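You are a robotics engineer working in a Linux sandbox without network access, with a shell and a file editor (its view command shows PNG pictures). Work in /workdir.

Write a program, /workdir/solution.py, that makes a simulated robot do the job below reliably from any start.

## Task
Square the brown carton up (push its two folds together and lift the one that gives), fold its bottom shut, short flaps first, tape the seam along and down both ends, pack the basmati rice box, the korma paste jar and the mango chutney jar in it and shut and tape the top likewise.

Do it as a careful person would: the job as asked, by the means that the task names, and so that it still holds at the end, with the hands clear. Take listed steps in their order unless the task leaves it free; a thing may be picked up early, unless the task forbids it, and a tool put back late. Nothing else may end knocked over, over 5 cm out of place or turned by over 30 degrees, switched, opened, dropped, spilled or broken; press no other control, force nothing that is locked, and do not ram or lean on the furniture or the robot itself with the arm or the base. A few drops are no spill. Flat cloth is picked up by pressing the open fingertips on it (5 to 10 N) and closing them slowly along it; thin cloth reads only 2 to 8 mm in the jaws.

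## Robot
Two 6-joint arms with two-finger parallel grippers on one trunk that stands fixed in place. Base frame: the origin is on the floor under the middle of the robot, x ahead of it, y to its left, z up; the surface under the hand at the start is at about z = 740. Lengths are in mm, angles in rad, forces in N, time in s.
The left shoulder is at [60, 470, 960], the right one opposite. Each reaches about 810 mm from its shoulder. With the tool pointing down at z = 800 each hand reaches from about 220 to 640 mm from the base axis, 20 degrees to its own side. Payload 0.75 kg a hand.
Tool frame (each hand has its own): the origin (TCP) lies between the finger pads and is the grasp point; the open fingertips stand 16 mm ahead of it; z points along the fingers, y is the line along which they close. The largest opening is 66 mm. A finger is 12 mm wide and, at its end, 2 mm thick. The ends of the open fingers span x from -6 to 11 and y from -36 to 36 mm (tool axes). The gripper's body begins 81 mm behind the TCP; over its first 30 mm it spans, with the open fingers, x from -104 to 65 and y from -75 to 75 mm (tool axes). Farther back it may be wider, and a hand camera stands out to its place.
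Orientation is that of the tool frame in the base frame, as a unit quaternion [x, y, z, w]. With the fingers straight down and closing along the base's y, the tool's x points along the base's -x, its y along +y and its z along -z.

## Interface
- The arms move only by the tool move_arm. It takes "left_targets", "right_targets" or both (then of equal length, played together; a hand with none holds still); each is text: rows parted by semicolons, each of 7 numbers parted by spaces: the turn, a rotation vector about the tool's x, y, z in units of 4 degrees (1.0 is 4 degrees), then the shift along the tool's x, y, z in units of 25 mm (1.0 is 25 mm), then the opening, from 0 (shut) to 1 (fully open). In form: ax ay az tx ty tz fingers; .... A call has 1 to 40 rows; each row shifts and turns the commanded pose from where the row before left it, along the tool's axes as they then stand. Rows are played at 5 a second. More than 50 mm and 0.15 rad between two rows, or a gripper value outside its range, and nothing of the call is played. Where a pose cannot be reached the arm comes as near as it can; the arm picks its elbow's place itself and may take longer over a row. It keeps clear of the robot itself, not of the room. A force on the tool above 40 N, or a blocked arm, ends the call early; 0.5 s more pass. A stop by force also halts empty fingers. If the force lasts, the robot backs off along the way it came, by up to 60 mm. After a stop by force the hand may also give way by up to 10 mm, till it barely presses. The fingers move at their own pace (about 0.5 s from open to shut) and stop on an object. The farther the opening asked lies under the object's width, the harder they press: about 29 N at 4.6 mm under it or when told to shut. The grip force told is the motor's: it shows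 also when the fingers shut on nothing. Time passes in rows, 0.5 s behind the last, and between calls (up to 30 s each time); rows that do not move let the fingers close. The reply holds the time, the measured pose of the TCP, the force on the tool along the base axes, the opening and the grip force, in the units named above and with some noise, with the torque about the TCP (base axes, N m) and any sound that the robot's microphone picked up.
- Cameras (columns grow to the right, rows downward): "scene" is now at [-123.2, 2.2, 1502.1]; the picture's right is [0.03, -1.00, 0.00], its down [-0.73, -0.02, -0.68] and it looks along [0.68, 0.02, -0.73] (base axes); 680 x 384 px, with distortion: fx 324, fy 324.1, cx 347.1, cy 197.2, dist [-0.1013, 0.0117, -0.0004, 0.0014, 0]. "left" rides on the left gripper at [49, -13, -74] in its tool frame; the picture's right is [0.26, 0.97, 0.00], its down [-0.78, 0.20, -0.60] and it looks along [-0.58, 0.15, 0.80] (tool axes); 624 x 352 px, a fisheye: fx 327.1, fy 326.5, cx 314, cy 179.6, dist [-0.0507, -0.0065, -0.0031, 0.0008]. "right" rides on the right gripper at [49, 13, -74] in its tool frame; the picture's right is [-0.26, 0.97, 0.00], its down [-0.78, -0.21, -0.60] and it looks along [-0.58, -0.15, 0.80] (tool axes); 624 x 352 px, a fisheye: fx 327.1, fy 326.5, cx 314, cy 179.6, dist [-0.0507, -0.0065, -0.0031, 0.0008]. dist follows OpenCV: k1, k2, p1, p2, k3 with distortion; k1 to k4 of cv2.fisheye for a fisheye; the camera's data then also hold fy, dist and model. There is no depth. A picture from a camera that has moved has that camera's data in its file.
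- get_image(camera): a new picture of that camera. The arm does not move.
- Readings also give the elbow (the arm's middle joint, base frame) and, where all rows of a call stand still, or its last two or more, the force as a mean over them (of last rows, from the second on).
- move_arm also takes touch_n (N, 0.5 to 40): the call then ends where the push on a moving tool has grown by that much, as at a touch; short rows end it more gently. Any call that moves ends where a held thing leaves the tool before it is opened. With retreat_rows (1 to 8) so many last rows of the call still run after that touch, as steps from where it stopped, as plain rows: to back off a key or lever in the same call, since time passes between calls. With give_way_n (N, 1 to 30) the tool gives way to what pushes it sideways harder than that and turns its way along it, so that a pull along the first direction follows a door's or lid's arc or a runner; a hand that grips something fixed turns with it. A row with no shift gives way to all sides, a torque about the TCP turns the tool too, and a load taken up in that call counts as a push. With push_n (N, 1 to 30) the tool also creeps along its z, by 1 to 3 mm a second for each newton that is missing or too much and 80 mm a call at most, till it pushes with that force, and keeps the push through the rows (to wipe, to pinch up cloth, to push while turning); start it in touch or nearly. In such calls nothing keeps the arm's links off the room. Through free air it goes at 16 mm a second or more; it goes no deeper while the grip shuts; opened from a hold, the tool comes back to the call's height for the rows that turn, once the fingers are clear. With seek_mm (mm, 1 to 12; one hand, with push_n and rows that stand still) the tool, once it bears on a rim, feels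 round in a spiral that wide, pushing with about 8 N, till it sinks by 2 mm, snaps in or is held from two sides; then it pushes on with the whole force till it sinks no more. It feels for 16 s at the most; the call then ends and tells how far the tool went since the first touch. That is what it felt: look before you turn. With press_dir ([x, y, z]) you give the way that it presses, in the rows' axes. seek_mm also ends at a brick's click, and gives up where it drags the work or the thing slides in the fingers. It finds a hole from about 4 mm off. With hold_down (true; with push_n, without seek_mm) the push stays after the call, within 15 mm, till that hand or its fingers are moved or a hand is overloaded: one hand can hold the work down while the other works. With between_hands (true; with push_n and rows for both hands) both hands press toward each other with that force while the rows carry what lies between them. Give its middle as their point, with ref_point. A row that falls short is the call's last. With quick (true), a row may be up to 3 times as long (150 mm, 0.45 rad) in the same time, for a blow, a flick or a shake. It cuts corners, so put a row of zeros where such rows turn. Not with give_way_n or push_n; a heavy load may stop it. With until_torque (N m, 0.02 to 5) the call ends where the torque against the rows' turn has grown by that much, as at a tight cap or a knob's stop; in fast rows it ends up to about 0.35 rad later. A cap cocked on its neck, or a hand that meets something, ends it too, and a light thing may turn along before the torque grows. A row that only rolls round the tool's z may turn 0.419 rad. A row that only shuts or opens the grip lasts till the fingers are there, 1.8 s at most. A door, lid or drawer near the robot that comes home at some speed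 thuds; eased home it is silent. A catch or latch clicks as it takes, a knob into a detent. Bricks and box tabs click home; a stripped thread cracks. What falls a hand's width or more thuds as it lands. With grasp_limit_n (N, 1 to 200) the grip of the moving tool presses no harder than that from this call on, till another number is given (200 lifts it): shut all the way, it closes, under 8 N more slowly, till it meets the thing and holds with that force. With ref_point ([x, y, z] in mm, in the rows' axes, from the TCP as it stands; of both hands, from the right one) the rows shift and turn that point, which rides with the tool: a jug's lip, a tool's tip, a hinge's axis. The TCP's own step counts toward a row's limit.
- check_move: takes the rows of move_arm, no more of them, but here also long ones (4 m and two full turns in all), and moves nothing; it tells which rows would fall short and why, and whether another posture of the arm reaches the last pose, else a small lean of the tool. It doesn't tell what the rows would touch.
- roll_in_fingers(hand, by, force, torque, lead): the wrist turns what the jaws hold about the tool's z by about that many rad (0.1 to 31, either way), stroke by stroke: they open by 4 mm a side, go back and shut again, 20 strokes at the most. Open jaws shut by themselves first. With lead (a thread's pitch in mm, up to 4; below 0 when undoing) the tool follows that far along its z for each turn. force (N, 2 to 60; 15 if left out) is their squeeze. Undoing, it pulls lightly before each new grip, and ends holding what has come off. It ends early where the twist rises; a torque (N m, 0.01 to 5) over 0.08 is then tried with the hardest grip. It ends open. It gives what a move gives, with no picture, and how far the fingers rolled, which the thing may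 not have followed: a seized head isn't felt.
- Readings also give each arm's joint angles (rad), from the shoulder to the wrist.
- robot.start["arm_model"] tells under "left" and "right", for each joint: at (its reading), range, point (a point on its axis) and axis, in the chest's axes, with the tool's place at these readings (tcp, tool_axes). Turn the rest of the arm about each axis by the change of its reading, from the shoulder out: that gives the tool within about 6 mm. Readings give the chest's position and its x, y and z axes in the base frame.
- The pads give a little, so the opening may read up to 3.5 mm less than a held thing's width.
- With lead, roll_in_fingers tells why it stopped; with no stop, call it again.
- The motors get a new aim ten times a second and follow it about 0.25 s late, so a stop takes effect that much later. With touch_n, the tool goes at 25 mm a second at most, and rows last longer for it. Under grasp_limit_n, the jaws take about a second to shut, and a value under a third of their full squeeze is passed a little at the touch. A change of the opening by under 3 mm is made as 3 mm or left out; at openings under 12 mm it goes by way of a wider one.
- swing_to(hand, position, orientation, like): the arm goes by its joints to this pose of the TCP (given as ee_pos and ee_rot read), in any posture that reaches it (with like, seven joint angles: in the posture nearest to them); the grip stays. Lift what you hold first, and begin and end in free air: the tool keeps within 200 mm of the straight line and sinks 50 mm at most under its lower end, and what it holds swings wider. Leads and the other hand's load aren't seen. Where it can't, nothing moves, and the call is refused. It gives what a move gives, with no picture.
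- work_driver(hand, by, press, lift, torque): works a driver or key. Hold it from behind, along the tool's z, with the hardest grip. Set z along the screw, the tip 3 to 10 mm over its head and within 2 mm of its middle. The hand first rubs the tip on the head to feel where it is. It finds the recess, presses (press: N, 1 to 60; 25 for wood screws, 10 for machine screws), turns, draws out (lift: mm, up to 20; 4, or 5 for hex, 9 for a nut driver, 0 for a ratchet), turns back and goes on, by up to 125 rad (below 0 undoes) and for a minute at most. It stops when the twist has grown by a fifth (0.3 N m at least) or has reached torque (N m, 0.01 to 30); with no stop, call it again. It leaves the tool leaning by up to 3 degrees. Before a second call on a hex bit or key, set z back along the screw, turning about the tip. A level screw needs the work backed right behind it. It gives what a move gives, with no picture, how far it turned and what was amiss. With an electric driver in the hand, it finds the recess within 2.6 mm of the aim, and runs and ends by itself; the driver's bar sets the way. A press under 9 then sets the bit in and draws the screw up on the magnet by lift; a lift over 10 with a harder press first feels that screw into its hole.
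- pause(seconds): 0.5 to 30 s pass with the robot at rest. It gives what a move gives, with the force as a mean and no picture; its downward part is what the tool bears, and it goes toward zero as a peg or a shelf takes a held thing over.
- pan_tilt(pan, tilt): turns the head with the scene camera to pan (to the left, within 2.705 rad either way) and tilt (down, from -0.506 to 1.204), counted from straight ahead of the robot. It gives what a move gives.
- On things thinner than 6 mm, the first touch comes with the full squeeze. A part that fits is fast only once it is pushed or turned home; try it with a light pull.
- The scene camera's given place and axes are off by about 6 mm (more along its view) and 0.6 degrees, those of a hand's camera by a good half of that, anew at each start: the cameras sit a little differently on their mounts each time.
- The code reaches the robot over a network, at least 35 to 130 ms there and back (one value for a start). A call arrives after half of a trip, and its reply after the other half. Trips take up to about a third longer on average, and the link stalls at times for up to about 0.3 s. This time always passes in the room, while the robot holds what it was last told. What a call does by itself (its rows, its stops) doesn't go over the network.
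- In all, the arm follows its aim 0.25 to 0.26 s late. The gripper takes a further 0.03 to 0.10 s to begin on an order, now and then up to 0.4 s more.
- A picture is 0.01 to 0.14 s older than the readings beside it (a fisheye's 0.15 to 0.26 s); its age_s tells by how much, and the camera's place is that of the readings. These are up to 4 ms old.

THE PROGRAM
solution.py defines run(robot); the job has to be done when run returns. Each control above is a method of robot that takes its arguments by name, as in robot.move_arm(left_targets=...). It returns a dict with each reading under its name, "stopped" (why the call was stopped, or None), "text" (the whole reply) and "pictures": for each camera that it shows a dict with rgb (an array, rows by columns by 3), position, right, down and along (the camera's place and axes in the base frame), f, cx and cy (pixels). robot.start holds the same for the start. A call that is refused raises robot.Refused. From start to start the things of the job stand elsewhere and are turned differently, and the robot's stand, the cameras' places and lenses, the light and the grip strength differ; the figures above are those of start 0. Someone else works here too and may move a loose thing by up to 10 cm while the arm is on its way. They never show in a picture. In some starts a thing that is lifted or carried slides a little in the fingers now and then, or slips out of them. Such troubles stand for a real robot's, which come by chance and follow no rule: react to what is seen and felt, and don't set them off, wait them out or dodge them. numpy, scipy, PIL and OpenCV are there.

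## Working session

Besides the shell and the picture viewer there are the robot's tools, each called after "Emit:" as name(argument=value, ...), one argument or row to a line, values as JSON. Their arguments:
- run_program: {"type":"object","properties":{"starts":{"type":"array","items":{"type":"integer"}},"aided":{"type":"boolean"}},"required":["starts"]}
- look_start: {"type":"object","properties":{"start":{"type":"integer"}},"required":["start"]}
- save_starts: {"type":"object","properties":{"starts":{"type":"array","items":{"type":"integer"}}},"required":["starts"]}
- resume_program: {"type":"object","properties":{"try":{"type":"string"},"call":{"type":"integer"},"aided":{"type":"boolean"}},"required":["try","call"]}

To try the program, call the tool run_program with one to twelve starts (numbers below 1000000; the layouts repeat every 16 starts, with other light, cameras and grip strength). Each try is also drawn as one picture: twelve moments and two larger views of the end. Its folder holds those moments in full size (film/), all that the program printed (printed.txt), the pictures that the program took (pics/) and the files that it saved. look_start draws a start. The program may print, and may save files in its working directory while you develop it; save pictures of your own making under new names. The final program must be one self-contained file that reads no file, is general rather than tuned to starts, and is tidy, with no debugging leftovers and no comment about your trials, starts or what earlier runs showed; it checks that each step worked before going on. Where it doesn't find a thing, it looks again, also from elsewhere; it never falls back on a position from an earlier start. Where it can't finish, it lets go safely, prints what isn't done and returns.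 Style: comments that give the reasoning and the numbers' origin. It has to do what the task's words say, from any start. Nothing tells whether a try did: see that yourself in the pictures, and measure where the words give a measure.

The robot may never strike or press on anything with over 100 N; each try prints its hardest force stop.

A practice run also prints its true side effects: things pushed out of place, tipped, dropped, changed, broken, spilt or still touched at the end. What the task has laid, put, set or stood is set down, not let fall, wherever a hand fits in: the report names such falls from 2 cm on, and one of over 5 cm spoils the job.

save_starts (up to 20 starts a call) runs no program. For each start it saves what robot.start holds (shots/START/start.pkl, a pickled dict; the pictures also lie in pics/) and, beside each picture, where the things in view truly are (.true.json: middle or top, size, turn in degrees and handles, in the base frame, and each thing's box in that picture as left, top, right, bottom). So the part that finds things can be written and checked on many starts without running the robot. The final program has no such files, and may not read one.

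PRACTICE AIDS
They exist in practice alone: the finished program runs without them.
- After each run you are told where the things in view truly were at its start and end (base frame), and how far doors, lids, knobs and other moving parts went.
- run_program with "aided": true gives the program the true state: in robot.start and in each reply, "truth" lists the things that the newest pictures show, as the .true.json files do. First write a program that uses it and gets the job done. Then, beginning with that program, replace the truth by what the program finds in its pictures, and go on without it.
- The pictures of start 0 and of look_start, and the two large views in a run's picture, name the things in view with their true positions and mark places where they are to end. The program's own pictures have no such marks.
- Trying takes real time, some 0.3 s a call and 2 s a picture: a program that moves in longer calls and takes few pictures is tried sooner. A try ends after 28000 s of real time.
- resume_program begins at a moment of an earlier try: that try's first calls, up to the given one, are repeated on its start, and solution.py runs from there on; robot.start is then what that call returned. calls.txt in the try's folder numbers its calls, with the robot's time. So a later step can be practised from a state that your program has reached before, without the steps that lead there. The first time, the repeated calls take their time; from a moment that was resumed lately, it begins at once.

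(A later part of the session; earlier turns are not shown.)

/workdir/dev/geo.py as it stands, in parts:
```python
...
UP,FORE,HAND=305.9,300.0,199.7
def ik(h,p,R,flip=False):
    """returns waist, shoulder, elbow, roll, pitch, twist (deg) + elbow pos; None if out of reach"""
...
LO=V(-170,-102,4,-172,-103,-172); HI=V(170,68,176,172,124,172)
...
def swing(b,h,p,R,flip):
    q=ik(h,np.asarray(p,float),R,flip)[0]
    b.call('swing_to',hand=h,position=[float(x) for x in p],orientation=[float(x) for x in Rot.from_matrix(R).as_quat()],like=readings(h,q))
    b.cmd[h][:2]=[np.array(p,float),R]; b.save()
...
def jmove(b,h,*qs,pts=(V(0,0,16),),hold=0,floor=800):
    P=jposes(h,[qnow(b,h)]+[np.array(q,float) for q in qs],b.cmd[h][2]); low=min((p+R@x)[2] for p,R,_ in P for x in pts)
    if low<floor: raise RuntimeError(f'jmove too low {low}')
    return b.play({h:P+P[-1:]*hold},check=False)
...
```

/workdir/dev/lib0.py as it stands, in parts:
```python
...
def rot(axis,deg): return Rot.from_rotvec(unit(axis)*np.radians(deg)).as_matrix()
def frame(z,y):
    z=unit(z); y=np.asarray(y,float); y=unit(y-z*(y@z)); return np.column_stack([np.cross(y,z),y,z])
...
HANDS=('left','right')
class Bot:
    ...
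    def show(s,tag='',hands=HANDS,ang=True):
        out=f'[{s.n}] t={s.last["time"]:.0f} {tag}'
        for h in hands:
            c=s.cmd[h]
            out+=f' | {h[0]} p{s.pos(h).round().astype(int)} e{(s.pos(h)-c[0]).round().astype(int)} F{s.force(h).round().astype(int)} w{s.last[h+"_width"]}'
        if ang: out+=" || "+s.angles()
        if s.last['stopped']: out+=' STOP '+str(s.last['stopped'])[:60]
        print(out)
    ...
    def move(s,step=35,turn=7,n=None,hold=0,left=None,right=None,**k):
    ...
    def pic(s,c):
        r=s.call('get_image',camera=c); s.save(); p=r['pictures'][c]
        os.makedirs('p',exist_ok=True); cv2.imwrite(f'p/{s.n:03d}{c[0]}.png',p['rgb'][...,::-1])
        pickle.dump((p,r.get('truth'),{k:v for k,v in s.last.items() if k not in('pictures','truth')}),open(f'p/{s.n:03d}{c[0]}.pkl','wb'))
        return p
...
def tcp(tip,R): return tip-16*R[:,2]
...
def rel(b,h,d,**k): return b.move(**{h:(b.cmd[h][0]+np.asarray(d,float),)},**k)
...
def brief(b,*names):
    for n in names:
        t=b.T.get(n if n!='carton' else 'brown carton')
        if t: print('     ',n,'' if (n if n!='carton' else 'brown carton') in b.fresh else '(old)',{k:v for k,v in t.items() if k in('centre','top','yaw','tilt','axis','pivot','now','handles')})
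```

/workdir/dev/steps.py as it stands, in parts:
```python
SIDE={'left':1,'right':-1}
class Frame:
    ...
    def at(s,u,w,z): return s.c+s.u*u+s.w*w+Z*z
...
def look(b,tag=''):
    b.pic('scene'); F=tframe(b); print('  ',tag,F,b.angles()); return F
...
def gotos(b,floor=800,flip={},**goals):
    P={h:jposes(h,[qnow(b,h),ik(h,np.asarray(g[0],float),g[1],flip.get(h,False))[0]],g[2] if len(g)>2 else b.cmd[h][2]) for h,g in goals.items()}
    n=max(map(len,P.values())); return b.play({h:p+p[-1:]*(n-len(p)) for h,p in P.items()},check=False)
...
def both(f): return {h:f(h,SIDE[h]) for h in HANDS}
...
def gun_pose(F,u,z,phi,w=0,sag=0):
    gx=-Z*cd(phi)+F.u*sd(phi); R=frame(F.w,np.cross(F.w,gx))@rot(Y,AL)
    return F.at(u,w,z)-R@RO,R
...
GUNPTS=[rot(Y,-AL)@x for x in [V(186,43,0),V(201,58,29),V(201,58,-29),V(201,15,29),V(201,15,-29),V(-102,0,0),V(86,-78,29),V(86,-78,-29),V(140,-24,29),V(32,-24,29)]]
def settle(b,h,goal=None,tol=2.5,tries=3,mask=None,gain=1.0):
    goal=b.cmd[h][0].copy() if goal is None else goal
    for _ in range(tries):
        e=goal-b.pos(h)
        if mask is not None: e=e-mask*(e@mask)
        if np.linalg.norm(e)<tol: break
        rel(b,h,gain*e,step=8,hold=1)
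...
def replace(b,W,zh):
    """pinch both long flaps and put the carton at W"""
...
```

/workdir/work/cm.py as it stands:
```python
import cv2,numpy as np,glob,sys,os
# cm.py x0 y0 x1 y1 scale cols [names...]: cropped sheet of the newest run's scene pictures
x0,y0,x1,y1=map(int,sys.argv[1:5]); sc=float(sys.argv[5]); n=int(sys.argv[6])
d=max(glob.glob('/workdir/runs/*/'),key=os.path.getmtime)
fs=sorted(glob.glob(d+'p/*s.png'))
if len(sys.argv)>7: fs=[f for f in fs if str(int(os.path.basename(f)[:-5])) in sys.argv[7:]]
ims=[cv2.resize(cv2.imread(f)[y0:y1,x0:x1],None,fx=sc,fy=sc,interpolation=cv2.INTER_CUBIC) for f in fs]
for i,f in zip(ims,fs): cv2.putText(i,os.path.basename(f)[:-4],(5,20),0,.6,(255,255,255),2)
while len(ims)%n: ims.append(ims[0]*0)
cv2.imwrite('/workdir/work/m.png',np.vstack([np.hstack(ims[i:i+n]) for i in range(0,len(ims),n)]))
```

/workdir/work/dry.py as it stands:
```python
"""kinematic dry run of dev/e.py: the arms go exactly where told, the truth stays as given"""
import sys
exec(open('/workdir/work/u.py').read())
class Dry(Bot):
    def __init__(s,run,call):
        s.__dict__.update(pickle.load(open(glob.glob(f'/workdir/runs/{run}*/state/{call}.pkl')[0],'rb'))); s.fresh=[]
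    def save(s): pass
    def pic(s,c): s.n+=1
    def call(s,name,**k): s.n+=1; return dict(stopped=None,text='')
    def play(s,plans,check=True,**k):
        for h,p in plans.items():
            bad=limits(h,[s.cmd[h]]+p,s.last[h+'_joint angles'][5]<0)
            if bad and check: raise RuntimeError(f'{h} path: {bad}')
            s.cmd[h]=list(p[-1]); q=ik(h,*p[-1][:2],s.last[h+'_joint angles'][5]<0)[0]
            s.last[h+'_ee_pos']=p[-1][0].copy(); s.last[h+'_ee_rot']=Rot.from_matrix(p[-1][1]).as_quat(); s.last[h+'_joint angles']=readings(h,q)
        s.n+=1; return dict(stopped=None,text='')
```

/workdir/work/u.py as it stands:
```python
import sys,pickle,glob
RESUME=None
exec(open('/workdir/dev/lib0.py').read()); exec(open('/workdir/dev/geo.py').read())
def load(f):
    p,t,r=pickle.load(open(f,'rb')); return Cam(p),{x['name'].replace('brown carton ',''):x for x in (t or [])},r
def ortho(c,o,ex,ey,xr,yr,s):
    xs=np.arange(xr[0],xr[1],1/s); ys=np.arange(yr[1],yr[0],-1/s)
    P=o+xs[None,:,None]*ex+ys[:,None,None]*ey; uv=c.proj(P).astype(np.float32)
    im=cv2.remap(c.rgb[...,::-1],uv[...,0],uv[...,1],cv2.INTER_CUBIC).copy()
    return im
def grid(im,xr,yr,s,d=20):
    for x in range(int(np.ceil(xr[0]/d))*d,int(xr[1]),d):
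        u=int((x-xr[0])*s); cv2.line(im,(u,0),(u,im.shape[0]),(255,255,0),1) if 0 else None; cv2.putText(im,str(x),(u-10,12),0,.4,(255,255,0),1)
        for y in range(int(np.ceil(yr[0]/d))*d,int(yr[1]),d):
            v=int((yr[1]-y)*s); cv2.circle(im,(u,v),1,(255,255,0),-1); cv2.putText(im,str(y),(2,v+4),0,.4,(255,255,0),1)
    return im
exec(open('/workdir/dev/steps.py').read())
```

View /workdir/work/m.png

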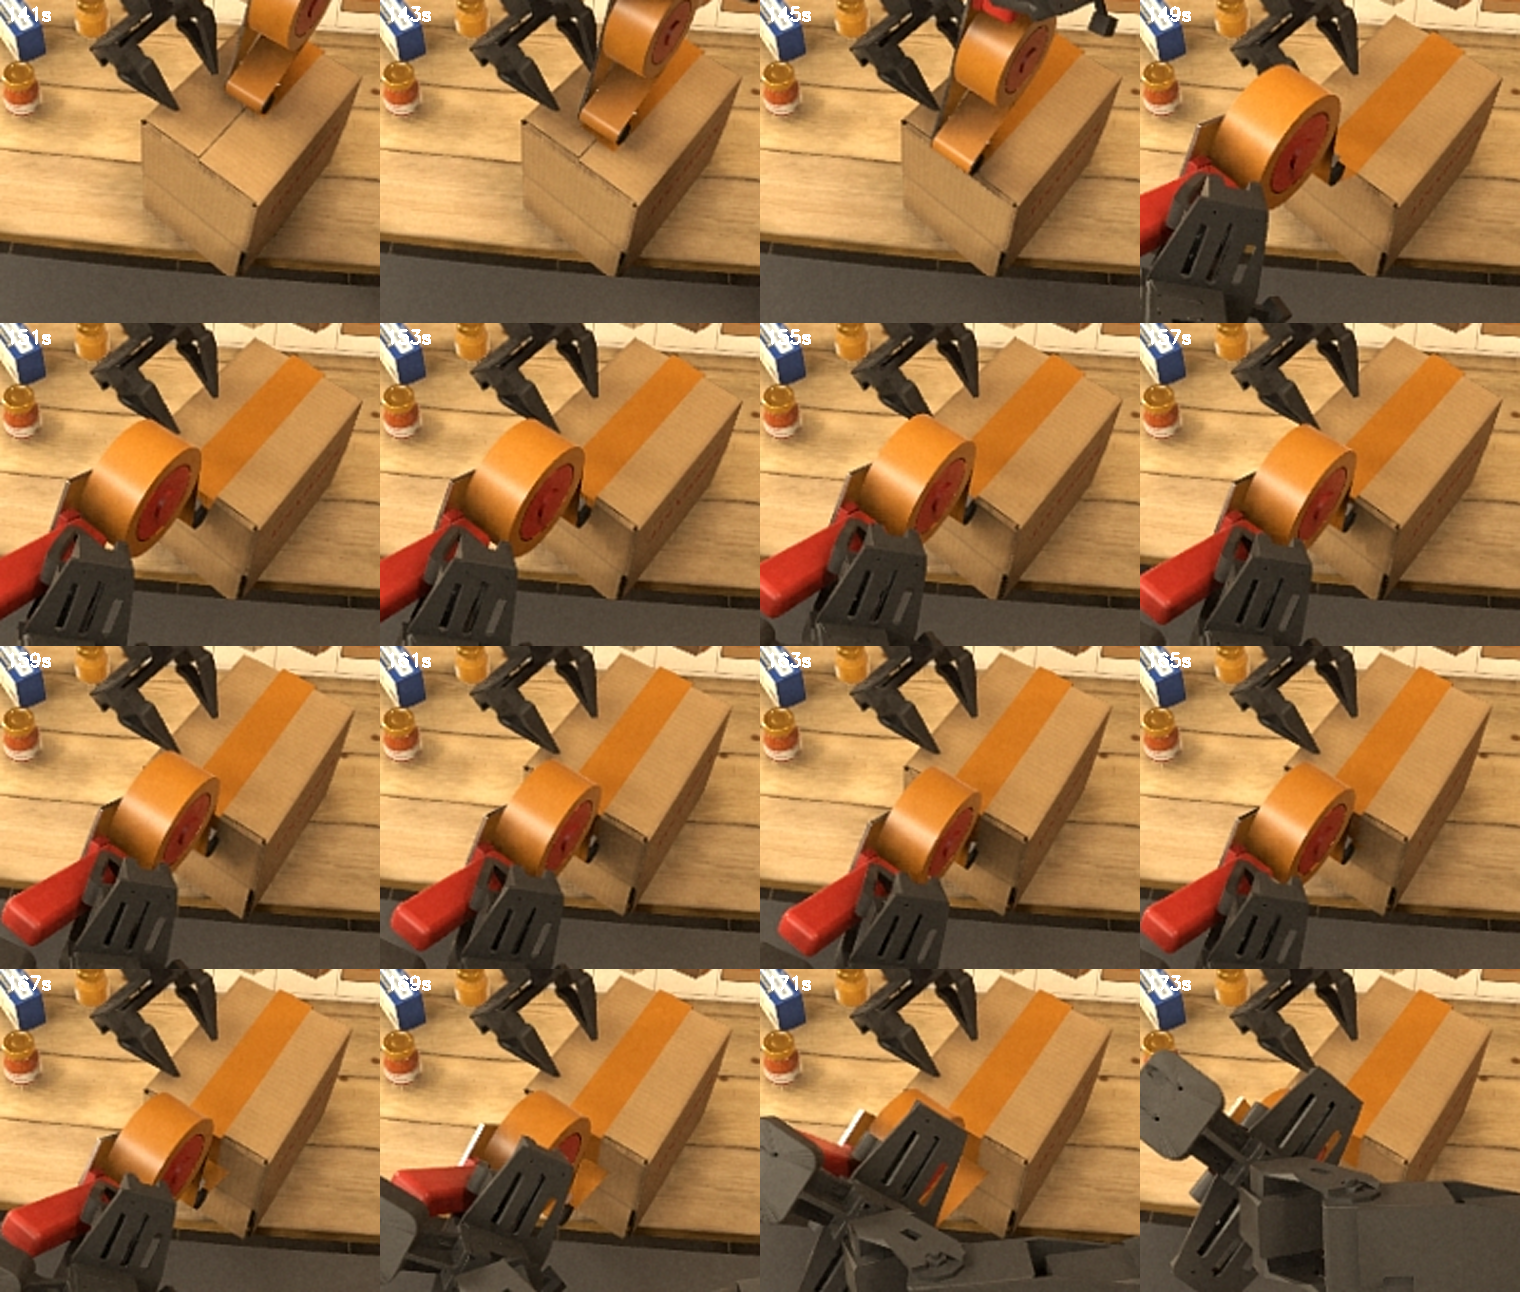

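```bash
cd /workdir; cat >> dev/steps.py <<'E'
def flip_pose(F,h,z,lean,th,sy,gap=0,g=1):
    s=SIDE[h]; R=rot(F.u,-s*lean)@rot(F.w,th)@frame(-s*F.w,sy*F.u)
    return tcp(F.at(0,s*(78.5+gap),z),R),R,g
E
cat > work/t.py <<'E'
exec(open('/workdir/work/u.py').read())
F=Frame((352,-73),56)
print(flip_pose(F,'left',850,25,0,1)[1][:,2])
for h in HANDS:
  for sy in (1,-1):
    for fl in (0,1):
      for d in (1,-1):
        seq=[(900,45,0,30),(850,25,0,30),(850,25,0,0),(910,0,0,0)]+[(910,0,d*t,0) for t in (45,90,135,180)]+[(809,28,d*180,0),(900,45,d*180,30)]
        qs=[ik(h,*flip_pose(F,h,z,l,t,sy,g)[:2],fl) for z,l,t,g in seq]
        if any(q is None for q in qs): print(h,'far'); continue
        qs=np.array([q[0] for q in qs]); qs=np.degrees(np.unwrap(np.radians(qs),axis=0))
        ok=((qs>LO)&(qs<HI)).all()
        print(h,'sy',sy,'flip',fl,'d',d,'x.z %.0f'%flip_pose(F,h,850,0,0,sy)[1][2,0],ok,qs.min(0).round(),qs.max(0).round(),'start tw',qs[0,5].round())
E
python3 work/t.py
```

```text
[-0.5 -0.8 -0.4]
left sy 1 flip 0 d 1 x.z 1 False [ -37.   45.   59.  -90.   75. -261.] [-32.  59.  63. -46.  91. -59.] start tw -81.0
left sy 1 flip 0 d -1 x.z 1 True [-37.  45.  59. -90.  75. -81.] [-32.  59.  63. -46.  91. 121.] start tw -81.0
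left sy 1 flip 1 d 1 x.z 1 True [-37.  45.  59.  90. -91. -81.] [-32.  59.  63. 134. -75. 121.] start tw 99.0
left sy 1 flip 1 d -1 x.z 1 False [-37.  45.  59.  90. -91.  99.] [-32.  59.  63. 134. -75. 301.] start tw 99.0
left sy -1 flip 0 d 1 x.z -1 True [-37.  45.  59. -90.  75. -81.] [-32.  59.  63. -46.  91. 121.] start tw 99.0
left sy -1 flip 0 d -1 x.z -1 False [-37.  45.  59. -90.  75.  99.] [-32.  59.  63. -46.  91. 301.] start tw 99.0
left sy -1 flip 1 d 1 x.z -1 False [ -37.   45.   59.   90.  -91. -261.] [-32.  59.  63. 134. -75. -59.] start tw -81.0
left sy -1 flip 1 d -1 x.z -1 True [-37.  45.  59.  90. -91. -81.] [-32.  59.  63. 134. -75. 121.] start tw -81.0
right sy 1 flip 0 d 1 x.z -1 False [  50.   -7.  143.   91.    4. -180.] [ 51.  25. 155. 174.  86.  86.] start tw -94.0
right sy 1 flip 0 d -1 x.z -1 False [  50.   -7.  143.   91.    4. -360.] [ 51.  25. 155. 174.  86. -94.] start tw -94.0
right sy 1 flip 1 d 1 x.z -1 False [ 50.  -7. 143. -89. -86.   0.] [ 51.  25. 155.  -6.  -4. 266.] start tw 86.0
right sy 1 flip 1 d -1 x.z -1 False [  50.   -7.  143.  -89.  -86. -180.] [ 51.  25. 155.  -6.  -4.  86.] start tw 86.0
right sy -1 flip 0 d 1 x.z 1 False [ 50.  -7. 143.  91.   4.   0.] [ 51.  25. 155. 174.  86. 266.] start tw 86.0
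right sy -1 flip 0 d -1 x.z 1 False [  50.   -7.  143.   91.    4. -180.] [ 51.  25. 155. 174.  86.  86.] start tw 86.0
right sy -1 flip 1 d 1 x.z 1 False [  50.   -7.  143.  -89.  -86. -180.] [ 51.  25. 155.  -6.  -4.  86.] start tw -94.0
right sy -1 flip 1 d -1 x.z 1 False [  50.   -7.  143.  -89.  -86. -360.] [ 51.  25. 155.  -6.  -4. -94.] start tw -94.0
```

```bash
cd /workdir; python3 - <<'E'
s=open('dev/steps.py').read()
s=s[:s.index('def flip_pose')]
s+='''def flip_pose(F,h,z,lean,th,gap=0,g=1):
    s=SIDE[h]; R=rot(F.w,th+(20 if s<0 else 0))@frame(-s*F.w,-s*F.u)
    R=R@rot(Y,lean*np.sign(R[2,0])*-1)
    return tcp(F.at(0,s*(78.5+gap),z),R),R,g
def put_gun(b):
    p,R=b.mem['gun']; jmove(b,'right',ik('right',p+200*Z,R)[0],pts=GUNPTS,hold=1,floor=790)
    b.move(right=(p+30*Z,),step=12,hold=1); settle(b,'right',mask=Z); rel(b,'right',-28*Z,step=5,hold=1); b.show('gun down',['right'])
    b.move(right=(None,None,.8),hold=3); rel(b,'right',80*Z,step=12)
def flip(b,F):
    P=lambda *a:both(lambda h,s:flip_pose(F,h,*a))
    gotos(b,flip={'right':True},**P(985,25,0,50)); b.move(**P(860,25,0,25),step=15,hold=1)
    for h in HANDS: settle(b,h,flip_pose(F,h,857,25,0,15)[0])
    off={h:b.cmd[h][0]-flip_pose(F,h,857,25,0,15)[0] for h in HANDS}; print(off); b.pic('scene'); b.show('beside')
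    def go(*a,**k):
        G=P(*a); b.move(**{h:(G[h][0]+off[h],*G[h][1:]) for h in HANDS},**k); b.pic('scene'); b.show(a); brief(b,'inside')
    sq=dict(push_n=5,between_hands=True)
    go(857,25,0,0,step=5,hold=5,**sq)
    go(920,10,0,0,step=8,turn=3,**sq); go(920,0,0,0,turn=3,**sq)
    for th in (60,120,180): go(920,0,th,0,turn=6,**sq)
    go(850,28,180,0,step=8,turn=3,**sq); go(792,28,180,0,step=5,hold=2,**sq)
    go(796,28,180,40,step=8); go(950,28,180,80,step=15)
'''
open('dev/steps.py','w').write(s)
E
cat > work/t.py <<'E'
exec(open('/workdir/work/u.py').read())
F=Frame((352,-73),56)
for h in HANDS:
    fl=h=='right'
    for k in [(985,25,0,50),(857,25,0,0),(920,0,0,0),(920,0,90,0),(920,0,180,0),(800,28,180,0),(800,28,180,40),(950,28,180,80)]:
        p,R,_=flip_pose(F,h,*k); print(h,k,ik(h,p,R,fl)[0],R[2],(p-HAND*R[:,2]).round())
E
python3 work/t.py
```

```text
left (985, 25, 0, 50) [-30.1  44.3  56.6 -64.7  88.9 101.5] [-0.9  0.  -0.4] [ 533.  196. 1076.]
left (857, 25, 0, 0) [-35.4  54.5  62.7 -68.   77.7 114.5] [-0.9  0.  -0.4] [505. 154. 948.]
left (920, 0, 0, 0) [-33.2  57.7  62.2 -89.6  90.7 119.9] [-1.  0.  0.] [517. 171. 920.]
left (920, 0, 90, 0) [-33.2  57.7  62.2 -89.6  90.7  29.9] [-0. -1.  0.] [517. 171. 920.]
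left (920, 0, 180, 0) [-33.2  57.7  62.2 -89.6  90.7 -60.1] [ 1. -0. -0.] [517. 171. 920.]
left (800, 28, 180, 0) [-35.9  60.1  61.3 -66.4  74.4 -62.4] [ 0.9 -0.  -0.5] [502. 150. 901.]
left (800, 28, 180, 40) [-31.7  60.1  61.2 -64.6  77.7 -60.9] [ 0.9 -0.  -0.5] [525. 183. 901.]
left (950, 28, 180, 80) [-27.5  46.3  57.8 -61.3  89.  -74.6] [ 0.9 -0.  -0.5] [ 547.  216. 1051.]
right (985, 25, 0, 50) [ 39.1 -21.9 151.2 -61.8 -27.1  69.9] [-0.9  0.3 -0.4] [ 197. -359. 1071.]
right (857, 25, 0, 0) [ 42.8  16.3 147.7 -26.2 -52.   29.5] [-0.9  0.3 -0.4] [ 225. -318.  943.]
right (920, 0, 0, 0) [ 50.2  21.2 152.1  -5.8 -83.4  20.7] [-0.9  0.3 -0. ] [ 187. -317.  920.]
right (920, 0, 90, 0) [ 50.2  21.2 152.1  -5.8 -83.4 110.7] [ 0.3  0.9 -0. ] [ 187. -317.  920.]
right (920, 0, 180, 0) [  50.2   21.2  152.1   -5.8  -83.4 -159.3] [ 0.9 -0.3 -0. ] [ 187. -317.  920.]
right (800, 28, 180, 0) [  42.2   29.   144.9  -25.5  -58.2 -154.6] [ 0.8 -0.3 -0.4] [ 230. -315.  895.]
right (800, 28, 180, 40) [  39.4   28.5  152.4  -26.7  -64.5 -158. ] [ 0.8 -0.3 -0.4] [ 208. -349.  895.]
right (950, 28, 180, 80) [  35.1  -21.6  157.6  -62.1  -31.7 -114.4] [ 0.8 -0.3 -0.4] [ 186. -382. 1045.]
```

```bash
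cd /workdir; sed -i 's/R=rot(F.w,th+(20 if s<0 else 0))@frame(-s\*F.w,-s\*F.u)/R=rot(F.w,-th-(20 if s<0 else 0))@frame(-s*F.w,s*F.u)/' dev/steps.py; python3 work/t.py
```

```text
left (985, 25, 0, 50) [-30.1  44.3  56.6 -64.7  88.9 -78.5] [ 0.9  0.  -0.4] [ 533.  196. 1076.]
left (857, 25, 0, 0) [-35.4  54.5  62.7 -68.   77.7 -65.5] [ 0.9  0.  -0.4] [505. 154. 948.]
left (920, 0, 0, 0) [-33.2  57.7  62.2 -89.6  90.7 -60.1] [1. 0. 0.] [517. 171. 920.]
left (920, 0, 90, 0) [-33.2  57.7  62.2 -89.6  90.7  29.9] [ 0. -1. -0.] [517. 171. 920.]
left (920, 0, 180, 0) [-33.2  57.7  62.2 -89.6  90.7 119.9] [-1. -0.  0.] [517. 171. 920.]
left (800, 28, 180, 0) [-35.9  60.1  61.3 -66.4  74.4 117.6] [-0.9 -0.  -0.5] [502. 150. 901.]
left (800, 28, 180, 40) [-31.7  60.1  61.2 -64.6  77.7 119.1] [-0.9 -0.  -0.5] [525. 183. 901.]
left (950, 28, 180, 80) [-27.5  46.3  57.8 -61.3  89.  105.4] [-0.9 -0.  -0.5] [ 547.  216. 1051.]
right (985, 25, 0, 50) [ 59.8 -23.5 152.4  38.9 -18.9 125.9] [ 0.9  0.3 -0.4] [ 145. -324. 1071.]
right (857, 25, 0, 0) [ 58.9  15.9 148.9  14.  -51.7 154.1] [ 0.9  0.3 -0.4] [ 173. -283.  943.]
right (920, 0, 0, 0) [ 50.2  21.2 152.1  -5.8 -83.4 160.7] [0.9 0.3 0. ] [ 187. -317.  920.]
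right (920, 0, 90, 0) [ 50.2  21.2 152.1  -5.8 -83.4  70.7] [-0.3  0.9  0. ] [ 187. -317.  920.]
right (920, 0, 180, 0) [ 50.2  21.2 152.1  -5.8 -83.4 -19.3] [-0.9 -0.3  0. ] [ 187. -317.  920.]
right (800, 28, 180, 0) [ 59.7  28.8 146.1  14.7 -58.8 -23.9] [-0.8 -0.3 -0.4] [ 173. -277.  895.]
right (800, 28, 180, 40) [ 60.5  28.5 153.8  14.6 -66.  -21.8] [-0.8 -0.3 -0.4] [ 151. -310.  895.]
right (950, 28, 180, 80) [ 61.8 -23.9 159.2  39.4 -23.1 -52.2] [-0.8 -0.3 -0.4] [ 128. -343. 1045.]
```

```bash
cd /workdir; cat > dev/e.py <<'E'
def run(robot):
    b=Bot(robot); zt=919; F=look(b)
    b.move(left=(b.cmd['left'][0]+70*Z+40*F.w,),right=(b.cmd['right'][0]+110*Z-30*F.u,),step=12)
    put_gun(b); F=look(b); brief(b,'red tape gun'); print('flip',b.n)
    flip(b,F); F=look(b,'flipped')
E
cat > work/t.py <<'E'
exec(open('/workdir/work/dry.py').read())
exec(open('/workdir/dev/e.py').read())
def Bot(r):
    b=Dry('066',173); b.fresh=list(b.T); b.show=lambda *a:0; return b
def brief(*a): pass
run(None); print('ok')
E
python3 work/t.py | tail -3;  ./mk dev/e.py 066 173
```

```text
    c[362.5 -71.5] psi60.8 bbf=89 fbf=89 ftf=1 lbf=90 ltf=-1 lw=89 rbf=90 rtf=1 rw=89
    c[362.5 -71.5] psi60.8 bbf=89 fbf=89 ftf=1 lbf=90 ltf=-1 lw=89 rbf=90 rtf=1 rw=89
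flip 181Traceback (most recent call last):
  File "/workdir/work/t.py", line 6, in <module>
    run(None); print('ok')
    ~~~^^^^^^
  File "<string>", line 5, in run
  File "<string>", line 189, in flip
  File "<string>", line 80, in move
  File "<string>", line 13, in play
RuntimeError: right path: row 2 joints [ 48.5 -15.1 152.9 172.9  24.6 -16.7]
```

Emit:
resume_program(
  try="066_start10",
  call=173,
  aided=true,
)

```text
start 10: the program ran to its end; ended at 291 s after 12 calls; force stops 0; side effects: none; picture: runs/067_start10/film.png
truly, at the start (base frame, mm): brown carton middle [445.0, -55.0, 742.0], turned -90.0 degrees; basmati rice box middle [572.0, 280.0, 773.0], turned 40.0 degrees; brown carton inside top [400.0, -55.0, 818.0], turned -90.0 degrees; korma paste jar middle [610.0, 165.0, 773.0], turned 123.0 degrees; mango chutney jar middle [447.0, 241.0, 773.0], turned -113.0 degrees; brown carton left bottom flap middle [360.0, -20.0, 748.0], turned to 0.0 degrees (shut 90.0, open 0.0); brown carton front bottom flap middle [356.0, -55.0, 742.0], turned to 0.0 degrees (shut 90.0, open 0.0); lid middle [447.0, 241.0, 802.0], turned -113.0 degrees; brown carton left wall middle [445.0, -20.0, 748.0], turned to 2.0 degrees (shut 90.0, open 0.0); brown carton back bottom flap middle [356.0, -205.0, 751.0], turned to 0.0 degrees (shut 90.0, open 0.0); brown carton back wall middle [445.0, -205.0, 751.0], turned to 178.0 degrees (shut 90.0, open 0.0); brown carton left top flap middle [530.0, -20.0, 748.0], turned to 0.0 degrees (shut 90.0, open 0.0); brown carton front top flap middle [534.0, -55.0, 742.0], turned to 0.0 degrees (shut 90.0, open 0.0); gold star middle [445.0, 395.0, 777.0], turned -90.0 degrees; brown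 carton back top flap middle [534.0, -205.0, 751.0], turned to 0.0 degrees (shut 90.0, open 0.0); wooden bead middle [380.0, 456.0, 752.0], turned 90.0 degrees
truly, at the end (base frame, mm): brown carton middle [348.0, -140.0, 866.0], turned -37.0 degrees; basmati rice box middle [572.0, 280.0, 773.0], turned 40.0 degrees; brown carton inside top [394.0, -79.0, 911.0], turned -37.0 degrees; korma paste jar middle [610.0, 165.0, 773.0], turned 123.0 degrees; mango chutney jar middle [447.0, 241.0, 773.0], turned -113.0 degrees; brown carton left bottom flap middle [336.0, -36.0, 913.0], turned to 89.6 degrees (shut 90.0, open 0.0); brown carton back bottom flap middle [420.0, -50.0, 918.0], turned to 89.1 degrees (shut 90.0, open 0.0); red tape gun middle [457.0, -459.0, 769.0], turned 14.0 degrees; brown carton left wall middle [306.0, -12.0, 866.0], turned to 88.7 degrees (shut 90.0, open 0.0); brown carton back wall middle [443.0, -19.0, 866.0], turned to 91.3 degrees (shut 90.0, open 0.0); brown carton front bottom flap middle [371.0, -109.0, 918.0], turned to 88.9 degrees (shut 90.0, open 0.0); brown carton left top flap middle [305.0, -12.0, 782.0], turned to -1.3 degrees (shut 90.0, open 0.0); brown carton back top flap middle [442.0, -20.0, 778.0], turned to 1.4 degrees (shut 90.0, open 0.0); brown carton right wall middle [485.0, -147.0, 866.0], turned to 88.7 degrees (shut 90.0, open 0.0); brown carton front top flap middle [348.0, -140.0, 778.0], turned to 0.8 degrees (shut 90.0, open 0.0); lid middle [447.0, 241.0, 802.0], turned -113.0 degrees
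truly, parts that move: brown carton left bottom flap turns from 90 (shut) to 0 (open) degrees: 0 at the start, 0 to 89.6 on the way, 89.6 at the end; brown carton front bottom flap turns from 90 (shut) to 0 (open) degrees: 0 at the start, 0 to 89 on the way, 88.9 at the end; brown carton left wall turns from 90 (shut) to 0 (open) degrees: 2 at the start, 2 to 88.7 on the way, 88.7 at the end; brown carton back bottom flap turns from 90 (shut) to 0 (open) degrees: 0 at the start, 0 to 89.1 on the way, 89.1 at the end; brown carton back wall turns from 90 (shut) to 0 (open) degrees: 178 at the start, 91.3 to 178 on the way, 91.3 at the end; brown carton left top flap turns from 90 (shut) to 0 (open) degrees: 0 at the start, -1.4 to 0 on the way, -1.3 at the end; brown carton front top flap turns from 90 (shut) to 0 (open) degrees: 0 at the start, 0 to 3 on the way, 0.8 at the end; brown carton back top flap turns from 90 (shut) to 0 (open) degrees: 0 at the start, -0.7 to 2 on the way, 1.4 at the end
```

```bash
cd /workdir; cat $(ls -dt runs/*/ | head -1)log.txt; python3 work/cm.py 200 120 560 384 1.1 4
```

```text
    c[362.5 -71.5] psi60.8 bbf=89 fbf=89 ftf=1 lbf=90 ltf=-1 lw=89 rbf=90 rw=89
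[182] t=287 gun down | r p[ 413 -496  785] e[ 9  2 12] F[-6  1  6] w21.6 || bbf=89 btf=1 fbf=89 ftf=1 lbf=90 ltf=-1 lw=89 rbf=90 rw=89
    c[395.5 -79.5] psi53.0 bbf=89 btf=1 fbf=89 ftf=1 lbf=90 ltf=-1 lw=89 rbf=90 rw=89
      red tape gun  {'centre': [457.0, -459.0, 769.0], 'yaw': 14.0, 'tilt': 0, 'handles': [[371.0, -498.0, 769.0]]}
flip 185
Traceback (most recent call last):
  File "solution.py", line 408, in run
    try: _run(robot)
         ~~~~^^^^^^^
  File "solution.py", line 403, in run
    flip(b,F); F=look(b,'flipped')
    ~~~~^^^^^
  File "solution.py", line 388, in flip
    gotos(b,flip={'right':True},**P(985,25,0,50)); b.move(**P(860,25,0,25),step=15,hold=1)
    ~~~~~^^^^^^^^^^^^^^^^^^^^^^^^^^^^^^^^^^^^^^^^
  File "solution.py", line 216, in gotos
    P={h:jposes(h,[qnow(b,h),ik(h,np.asarray(g[0],float),g[1],flip.get(h,False))[0]],g[2] if len(g)>2 else b.cmd[h][2]) for h,g in goals.items()}
                             ~~~~~~~~~~~~~~~~~~~~~~~~~~~~~~~~~~~~~~~~~~~~~~~~~~~^^^
TypeError: 'NoneType' object is not subscriptable
```

```bash
cd /workdir; cat > dev/e.py <<'E'
def run(robot):
    b=Bot(robot); zt=919; F=look(b)
    b.move(left=(b.cmd['left'][0]+70*Z+40*F.w,),step=12); F=look(b)
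    b.move(right=gun_pose(F,170,990,-10),step=15); F=look(b)
    b.move(right=gun_pose(F,60,1000,0,w=-150),step=25); F=look(b)
    put_gun(b); F=look(b); brief(b,'red tape gun'); print('flip',b.n)
    flip(b,F); F=look(b,'flipped')
E
./mk dev/e.py 066 173
```

```text
(no output)
```

Emit:
resume_program(
  try="066_start10",
  call=173,
  aided=true,
)

```text
start 10: the program ran to its end; ended at 295 s after 15 calls; force stops 0; side effects: none; picture: runs/068_start10/film.png
truly, at the start (base frame, mm): brown carton middle [445.0, -55.0, 742.0], turned -90.0 degrees; basmati rice box middle [572.0, 280.0, 773.0], turned 40.0 degrees; brown carton inside top [400.0, -55.0, 818.0], turned -90.0 degrees; korma paste jar middle [610.0, 165.0, 773.0], turned 123.0 degrees; mango chutney jar middle [447.0, 241.0, 773.0], turned -113.0 degrees; brown carton left bottom flap middle [360.0, -20.0, 748.0], turned to 0.0 degrees (shut 90.0, open 0.0); brown carton front bottom flap middle [356.0, -55.0, 742.0], turned to 0.0 degrees (shut 90.0, open 0.0); lid middle [447.0, 241.0, 802.0], turned -113.0 degrees; brown carton left wall middle [445.0, -20.0, 748.0], turned to 2.0 degrees (shut 90.0, open 0.0); brown carton back bottom flap middle [356.0, -205.0, 751.0], turned to 0.0 degrees (shut 90.0, open 0.0); brown carton back wall middle [445.0, -205.0, 751.0], turned to 178.0 degrees (shut 90.0, open 0.0); brown carton left top flap middle [530.0, -20.0, 748.0], turned to 0.0 degrees (shut 90.0, open 0.0); brown carton front top flap middle [534.0, -55.0, 742.0], turned to 0.0 degrees (shut 90.0, open 0.0); gold star middle [445.0, 395.0, 777.0], turned -90.0 degrees; brown carton back top flap middle [534.0, -205.0, 751.0], turned to 0.0 degrees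 (shut 90.0, open 0.0); wooden bead middle [380.0, 456.0, 752.0], turned 90.0 degrees
truly, at the end (base frame, mm): brown carton middle [320.0, -124.0, 866.0], turned -31.0 degrees; basmati rice box middle [572.0, 280.0, 773.0], turned 40.0 degrees; brown carton inside top [360.0, -58.0, 911.0], turned -31.0 degrees; korma paste jar middle [610.0, 165.0, 773.0], turned 123.0 degrees; mango chutney jar middle [447.0, 241.0, 773.0], turned -113.0 degrees; brown carton back bottom flap middle [382.0, -27.0, 918.0], turned to 89.1 degrees (shut 90.0, open 0.0); brown carton back wall middle [402.0, 6.0, 866.0], turned to 91.3 degrees (shut 90.0, open 0.0); brown carton left bottom flap middle [298.0, -21.0, 913.0], turned to 89.6 degrees (shut 90.0, open 0.0); brown carton right bottom flap middle [424.0, -96.0, 913.0], turned to 89.7 degrees (shut 90.0, open 0.0); brown carton front bottom flap middle [340.0, -91.0, 918.0], turned to 88.9 degrees (shut 90.0, open 0.0); brown carton left wall middle [265.0, -1.0, 866.0], turned to 88.7 degrees (shut 90.0, open 0.0); brown carton right wall middle [457.0, -117.0, 866.0], turned to 88.7 degrees (shut 90.0, open 0.0); brown carton back top flap middle [401.0, 5.0, 778.0], turned to 2.0 degrees (shut 90.0, open 0.0); brown carton front top flap middle [320.0, -123.0, 778.0], turned to 0.8 degrees (shut 90.0, open 0.0); brown carton right top flap middle [456.0, -116.0, 782.0], turned to 0.9 degrees (shut 90.0, open 0.0); brown carton left top flap middle [265.0, 0.0, 782.0], turned to -1.3 degrees (shut 90.0, open 0.0)
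truly, parts that move: brown carton left bottom flap turns from 90 (shut) to 0 (open) degrees: 0 at the start, 0 to 89.6 on the way, 89.6 at the end; brown carton front bottom flap turns from 90 (shut) to 0 (open) degrees: 0 at the start, 0 to 88.9 on the way, 88.9 at the end; brown carton left wall turns from 90 (shut) to 0 (open) degrees: 2 at the start, 2 to 88.7 on the way, 88.7 at the end; brown carton back bottom flap turns from 90 (shut) to 0 (open) degrees: 0 at the start, 0 to 89.1 on the way, 89.1 at the end; brown carton back wall turns from 90 (shut) to 0 (open) degrees: 178 at the start, 91.3 to 178 on the way, 91.3 at the end; brown carton left top flap turns from 90 (shut) to 0 (open) degrees: 0 at the start, -1.3 to 0 on the way, -1.3 at the end; brown carton front top flap turns from 90 (shut) to 0 (open) degrees: 0 at the start, 0 to 1.2 on the way, 0.8 at the end; brown carton back top flap turns from 90 (shut) to 0 (open) degrees: 0 at the start, -0.4 to 2 on the way, 2 at the end
```

```bash
cd /workdir; cat $(ls -dt runs/*/ | head -1)log.txt; python3 work/cm.py 200 120 560 384 1.1 4
```

```text
    c[361. -71.] psi61.0 bbf=89 fbf=89 ftf=1 lbf=90 ltf=-1 lw=89
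    c[360. -58.] psi59.0 bbf=89 btf=2 fbf=89 ftf=1 lbf=90 ltf=-1 lw=89
    c[360. -58.] psi59.0 bbf=89 btf=2 fbf=89 ftf=1 lbf=90 ltf=-1 lw=89
    c[360. -58.] psi59.0 bbf=89 btf=2 fbf=89 ftf=1 lbf=90 ltf=-1 lw=89
[184] t=288 gun down | r p[ 408 -495  785] e[ 9  3 12] F[0 0 3] w21.6 || bbf=89 btf=2 fbf=89 ftf=1 lbf=90 ltf=-1 lw=89
    c[360. -58.] psi59.0 bbf=89 btf=2 fbf=89 ftf=1 lbf=90 ltf=-1 lw=89
      red tape gun  {'centre': [452.0, -457.0, 769.0], 'yaw': 17.0, 'tilt': 0, 'handles': [[368.0, -500.0, 769.0]]}
flip 187
    >> right hand out of reach, approached as far as the arm can: row 15 (row 15: joint 6 at its end (1 is at the shoulder); short by 26.0 mm and 0.07 rad)
Traceback (most recent call last):
  File "solution.py", line 410, in run
    try: _run(robot)
         ~~~~^^^^^^^
  File "solution.py", line 405, in run
    flip(b,F); F=look(b,'flipped')
    ~~~~^^^^^
  File "solution.py", line 388, in flip
    gotos(b,flip={'right':True},**P(985,25,0,50)); b.move(**P(860,25,0,25),step=15,hold=1)
    ~~~~~^^^^^^^^^^^^^^^^^^^^^^^^^^^^^^^^^^^^^^^^
  File "solution.py", line 217, in gotos
    n=max(map(len,P.values())); return b.play({h:p+p[-1:]*(n-len(p)) for h,p in P.items()},check=False)
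                                       ~~~~~~^^^^^^^^^^^^^^^^^^^^^^^^^^^^^^^^^^^^^^^^^^^^^^^^^^^^^^^^^^
  File "solution.py", line 60, in play
    s.save(); raise RuntimeError('fell short')
              ^^^^^^^^^^^^^^^^^^^^^^^^^^^^^^^^
RuntimeError: fell short
```

```bash
cd /workdir; python3 - <<'E'
s=open('dev/steps.py').read()
s=s.replace("gotos(b,flip={'right':True},**P(985,25,0,50)); b.move(**P(860,25,0,25),step=15,hold=1)",
"b.move(right=(None,None,1)); swing(b,'right',*flip_pose(F,'right',960,15,0,50)[:2],True); gotos(b,left=flip_pose(F,'left',985,25,0,40)); b.move(**P(860,25,0,25),step=15,hold=1)")
open('dev/steps.py','w').write(s)
E
cat > dev/e.py <<'E'
def run(robot):
    b=Bot(robot); zt=919; F=look(b)
    flip(b,F); F=look(b,'flipped')
E
./mk dev/e.py 068 187
```

```text
(no output)
```

Emit:
resume_program(
  try="068_start10",
  call=187,
  aided=true,
)

```text
start 10: the program ran to its end; ended at 334 s after 30 calls; force stops 0; side effects: none; picture: runs/069_start10/film.png
truly, at the start (base frame, mm): brown carton middle [445.0, -55.0, 742.0], turned -90.0 degrees; basmati rice box middle [572.0, 280.0, 773.0], turned 40.0 degrees; brown carton inside top [400.0, -55.0, 818.0], turned -90.0 degrees; korma paste jar middle [610.0, 165.0, 773.0], turned 123.0 degrees; mango chutney jar middle [447.0, 241.0, 773.0], turned -113.0 degrees; brown carton left bottom flap middle [360.0, -20.0, 748.0], turned to 0.0 degrees (shut 90.0, open 0.0); brown carton front bottom flap middle [356.0, -55.0, 742.0], turned to 0.0 degrees (shut 90.0, open 0.0); lid middle [447.0, 241.0, 802.0], turned -113.0 degrees; brown carton left wall middle [445.0, -20.0, 748.0], turned to 2.0 degrees (shut 90.0, open 0.0); brown carton back bottom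 flap middle [356.0, -205.0, 751.0], turned to 0.0 degrees (shut 90.0, open 0.0); brown carton back wall middle [445.0, -205.0, 751.0], turned to 178.0 degrees (shut 90.0, open 0.0); brown carton left top flap middle [530.0, -20.0, 748.0], turned to 0.0 degrees (shut 90.0, open 0.0); brown carton front top flap middle [534.0, -55.0, 742.0], turned to 0.0 degrees (shut 90.0, open 0.0); gold star middle [445.0, 395.0, 777.0], turned -90.0 degrees; brown carton back top flap middle [534.0, -205.0, 751.0], turned to 0.0 degrees (shut 90.0, open 0.0); wooden bead middle [380.0, 456.0, 752.0], turned 90.0 degrees
truly, at the end (base frame, mm): brown carton middle [352.0, -137.0, 854.0], turned 50.0 degrees; basmati rice box middle [572.0, 280.0, 773.0], turned 40.0 degrees; brown carton inside top [368.0, -50.0, 852.0], turned 50.0 degrees; mango chutney jar middle [447.0, 241.0, 773.0], turned -113.0 degrees; brown carton back wall middle [452.0, -21.0, 853.0], turned to 91.3 degrees (shut 90.0, open 0.0); brown carton back bottom flap middle [388.0, -16.0, 854.0], turned to 89.1 degrees (shut 90.0, open 0.0); brown carton right bottom flap middle [368.0, -47.0, 927.0], turned to 89.7 degrees (shut 90.0, open 0.0); brown carton right wall middle [404.0, -77.0, 965.0], turned to 88.7 degrees (shut 90.0, open 0.0); brown carton front bottom flap middle [338.0, -75.0, 853.0], turned to 88.9 degrees (shut 90.0, open 0.0); brown carton front top flap middle [420.0, -195.0, 854.0], turned to 0.8 degrees (shut 90.0, open 0.0); brown carton back top flap middle [519.0, -79.0, 853.0], turned to 1.1 degrees (shut 90.0, open 0.0); brown carton right top flap middle [468.0, -132.0, 965.0], turned to 0.9 degrees (shut 90.0, open 0.0); lid middle [447.0, 241.0, 802.0], turned -113.0 degrees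; brown carton left wall middle [401.0, -81.0, 742.0], turned to 88.7 degrees (shut 90.0, open 0.0); lid middle [610.0, 165.0, 802.0], turned 123.0 degrees; brown carton left top flap middle [465.0, -136.0, 743.0], turned to 1.3 degrees (shut 90.0, open 0.0)
truly, parts that move: brown carton left bottom flap turns from 90 (shut) to 0 (open) degrees: 0 at the start, 0 to 89.6 on the way, 89.6 at the end; brown carton front bottom flap turns from 90 (shut) to 0 (open) degrees: 0 at the start, 0 to 88.9 on the way, 88.9 at the end; brown carton left wall turns from 90 (shut) to 0 (open) degrees: 2 at the start, 2 to 88.7 on the way, 88.7 at the end; brown carton back bottom flap turns from 90 (shut) to 0 (open) degrees: 0 at the start, 0 to 89.1 on the way, 89.1 at the end; brown carton back wall turns from 90 (shut) to 0 (open) degrees: 178 at the start, 91.3 to 178 on the way, 91.3 at the end; brown carton left top flap turns from 90 (shut) to 0 (open) degrees: 0 at the start, -1.3 to 1.3 on the way, 1.3 at the end; brown carton front top flap turns from 90 (shut) to 0 (open) degrees: 0 at the start, 0 to 1.2 on the way, 0.8 at the end; brown carton back top flap turns from 90 (shut) to 0 (open) degrees: 0 at the start, -0.4 to 4.1 on the way, 1.1 at the end
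```

```bash
cd /workdir; cat $(ls -dt runs/*/ | head -1)log.txt; python3 work/cm.py 200 120 560 384 1.1 4
```

```text
    c[360. -58.] psi59.0 bbf=89 btf=2 fbf=89 ftf=1 lbf=90 ltf=-1 lw=89
{'left': array([ 3.9, -3.2, -0.7]), 'right': array([3. , 4.1, 4.7])}
[196] t=308 beside | l p[415  33 863] e[-4  2  0] F[-10   7   3] w65.9 | r p[ 303 -149  864] e[-2 -4 -4] F[-3 -6  2] w65.9 || bbf=89 btf=2 fbf=89 ftf=1 lbf=90 ltf=-1 lw=89
[198] t=311 (857, 25, 0, 0) | l p[423  32 862] e[11 13 -1] F[-7 12  3] w65.9 | r p[ 314 -135  860] e[ 1 -3 -8] F[ -8 -12   4] w65.5 || bbf=89 btf=2 fbf=89 ftf=1 lbf=90 ltf=-1 lw=89
      inside  {'top': [369.0, -46.0, 914.0], 'yaw': -30.0}
[200] t=313 (920, 10, 0, 0) | l p[436  36 910] e[ 24  16 -12] F[14  7 -4] w65.9 | r p[ 326 -129  911] e[ 12   5 -17] F[-5 -9 -6] w65.9 || bbf=89 btf=1 fbf=89 ftf=1 lbf=90 ltf=-1 lw=89
      inside  {'top': [378.0, -42.0, 935.0], 'yaw': -28.0}
[202] t=314 (920, 0, 0, 0) | l p[437  35 917] e[24 15 -2] F[-3 16  3] w65.9 | r p[ 329 -128  916] e[14  7 -8] F[ -9 -14   7] w65.9 || bbf=89 btf=1 fbf=89 ftf=1 lbf=90 ltf=-1 lw=89
      inside  {'top': [378.0, -43.0, 944.0], 'yaw': -29.0}
[204] t=317 (920, 0, 60, 0) | l p[438  32 924] e[25 13  5] F[ 0 11  6] w65.2 | r p[ 319 -121  916] e[ 4 14 -8] F[ -7 -10   3] w65.9 || bbf=89 btf=4 fbf=89 ftf=1 lbf=90 ltf=-1 lw=89 rbf=90
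      inside  {'top': [382.0, -45.0, 937.0], 'yaw': -33.0}
[206] t=320 (920, 0, 120, 0) | l p[437  32 919] e[24 12  0] F[-4 13  4] w65.9 | r p[ 318 -120  915] e[  4  15 -10] F[-10 -11   0] w65.5 || bbf=89 btf=1 fbf=89 ftf=1 lbf=90 ltf=-1 lw=89
      inside  {'top': [420.0, -59.0, 932.0], 'yaw': -33.0}
[208] t=323 (920, 0, 180, 0) | l p[438  31 920] e[25 11  1] F[8 7 1] w65.9 | r p[ 318 -120  914] e[  4  15 -10] F[-10 -13   6] w65.2 || bbf=89 btf=1 fbf=89 ftf=1 lbf=90 ltf=-1 lw=89 rbf=90 rtf=1 rw=89
      inside  {'top': [408.0, -38.0, 972.0], 'yaw': -29.0}
[210] t=326 (850, 28, 180, 0) | l p[436  30 842] e[ 25  12 -15] F[10  8 -4] w65.9 | r p[ 319 -112  844] e[  6  20 -18] F[-10 -10  -6] w65.2 || bbf=89 btf=1 fbf=89 ftf=1 lbf=90 ltf=1 lw=89 rbf=90 rtf=1 rw=89
      inside  {'top': [387.0, -30.0, 856.0], 'yaw': 42.0}
[212] t=329 (792, 28, 180, 0) | l p[437  28 801] e[26 10  2] F[-1 14  6] w65.9 | r p[ 317 -111  795] e[ 4 21 -9] F[-11 -10   8] w65.2 || bbf=89 btf=1 fbf=89 ftf=1 lbf=90 ltf=1 lw=89 rbf=90 rw=89
      inside  {'top': [388.0, -30.0, 852.0], 'yaw': 39.0}
[214] t=331 (796, 28, 180, 40) | l p[411  27 798] e[-21 -26  -5] F[ 6 -4 -2] w65.9 | r p[ 306 -141  798] e[14 25 -9] F[  2   6 -10] w65.9 || bbf=89 btf=1 fbf=89 ftf=1 lbf=90 ltf=1 lw=89 rbf=90 rw=89
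      inside  {'top': [368.0, -50.0, 852.0], 'yaw': 50.0}
[216] t=334 (950, 28, 180, 80) | l p[432  60 941] e[-21 -26 -16] F[ 4 -2 -6] w65.9 | r p[ 285 -176  955] e[13 24 -7] F[ 1  2 -8] w65.9 || bbf=89 btf=1 fbf=89 ftf=1 lbf=90 lw=89 rbf=90 rtf=1 rw=89
      inside  {'top': [368.0, -50.0, 852.0], 'yaw': 50.0}
   flipped c[402.5 -79. ] psi-36.9 bbf=89 btf=1 fbf=89 ftf=1 lbf=90 lw=89 rbf=90 rtf=1 rw=89
```

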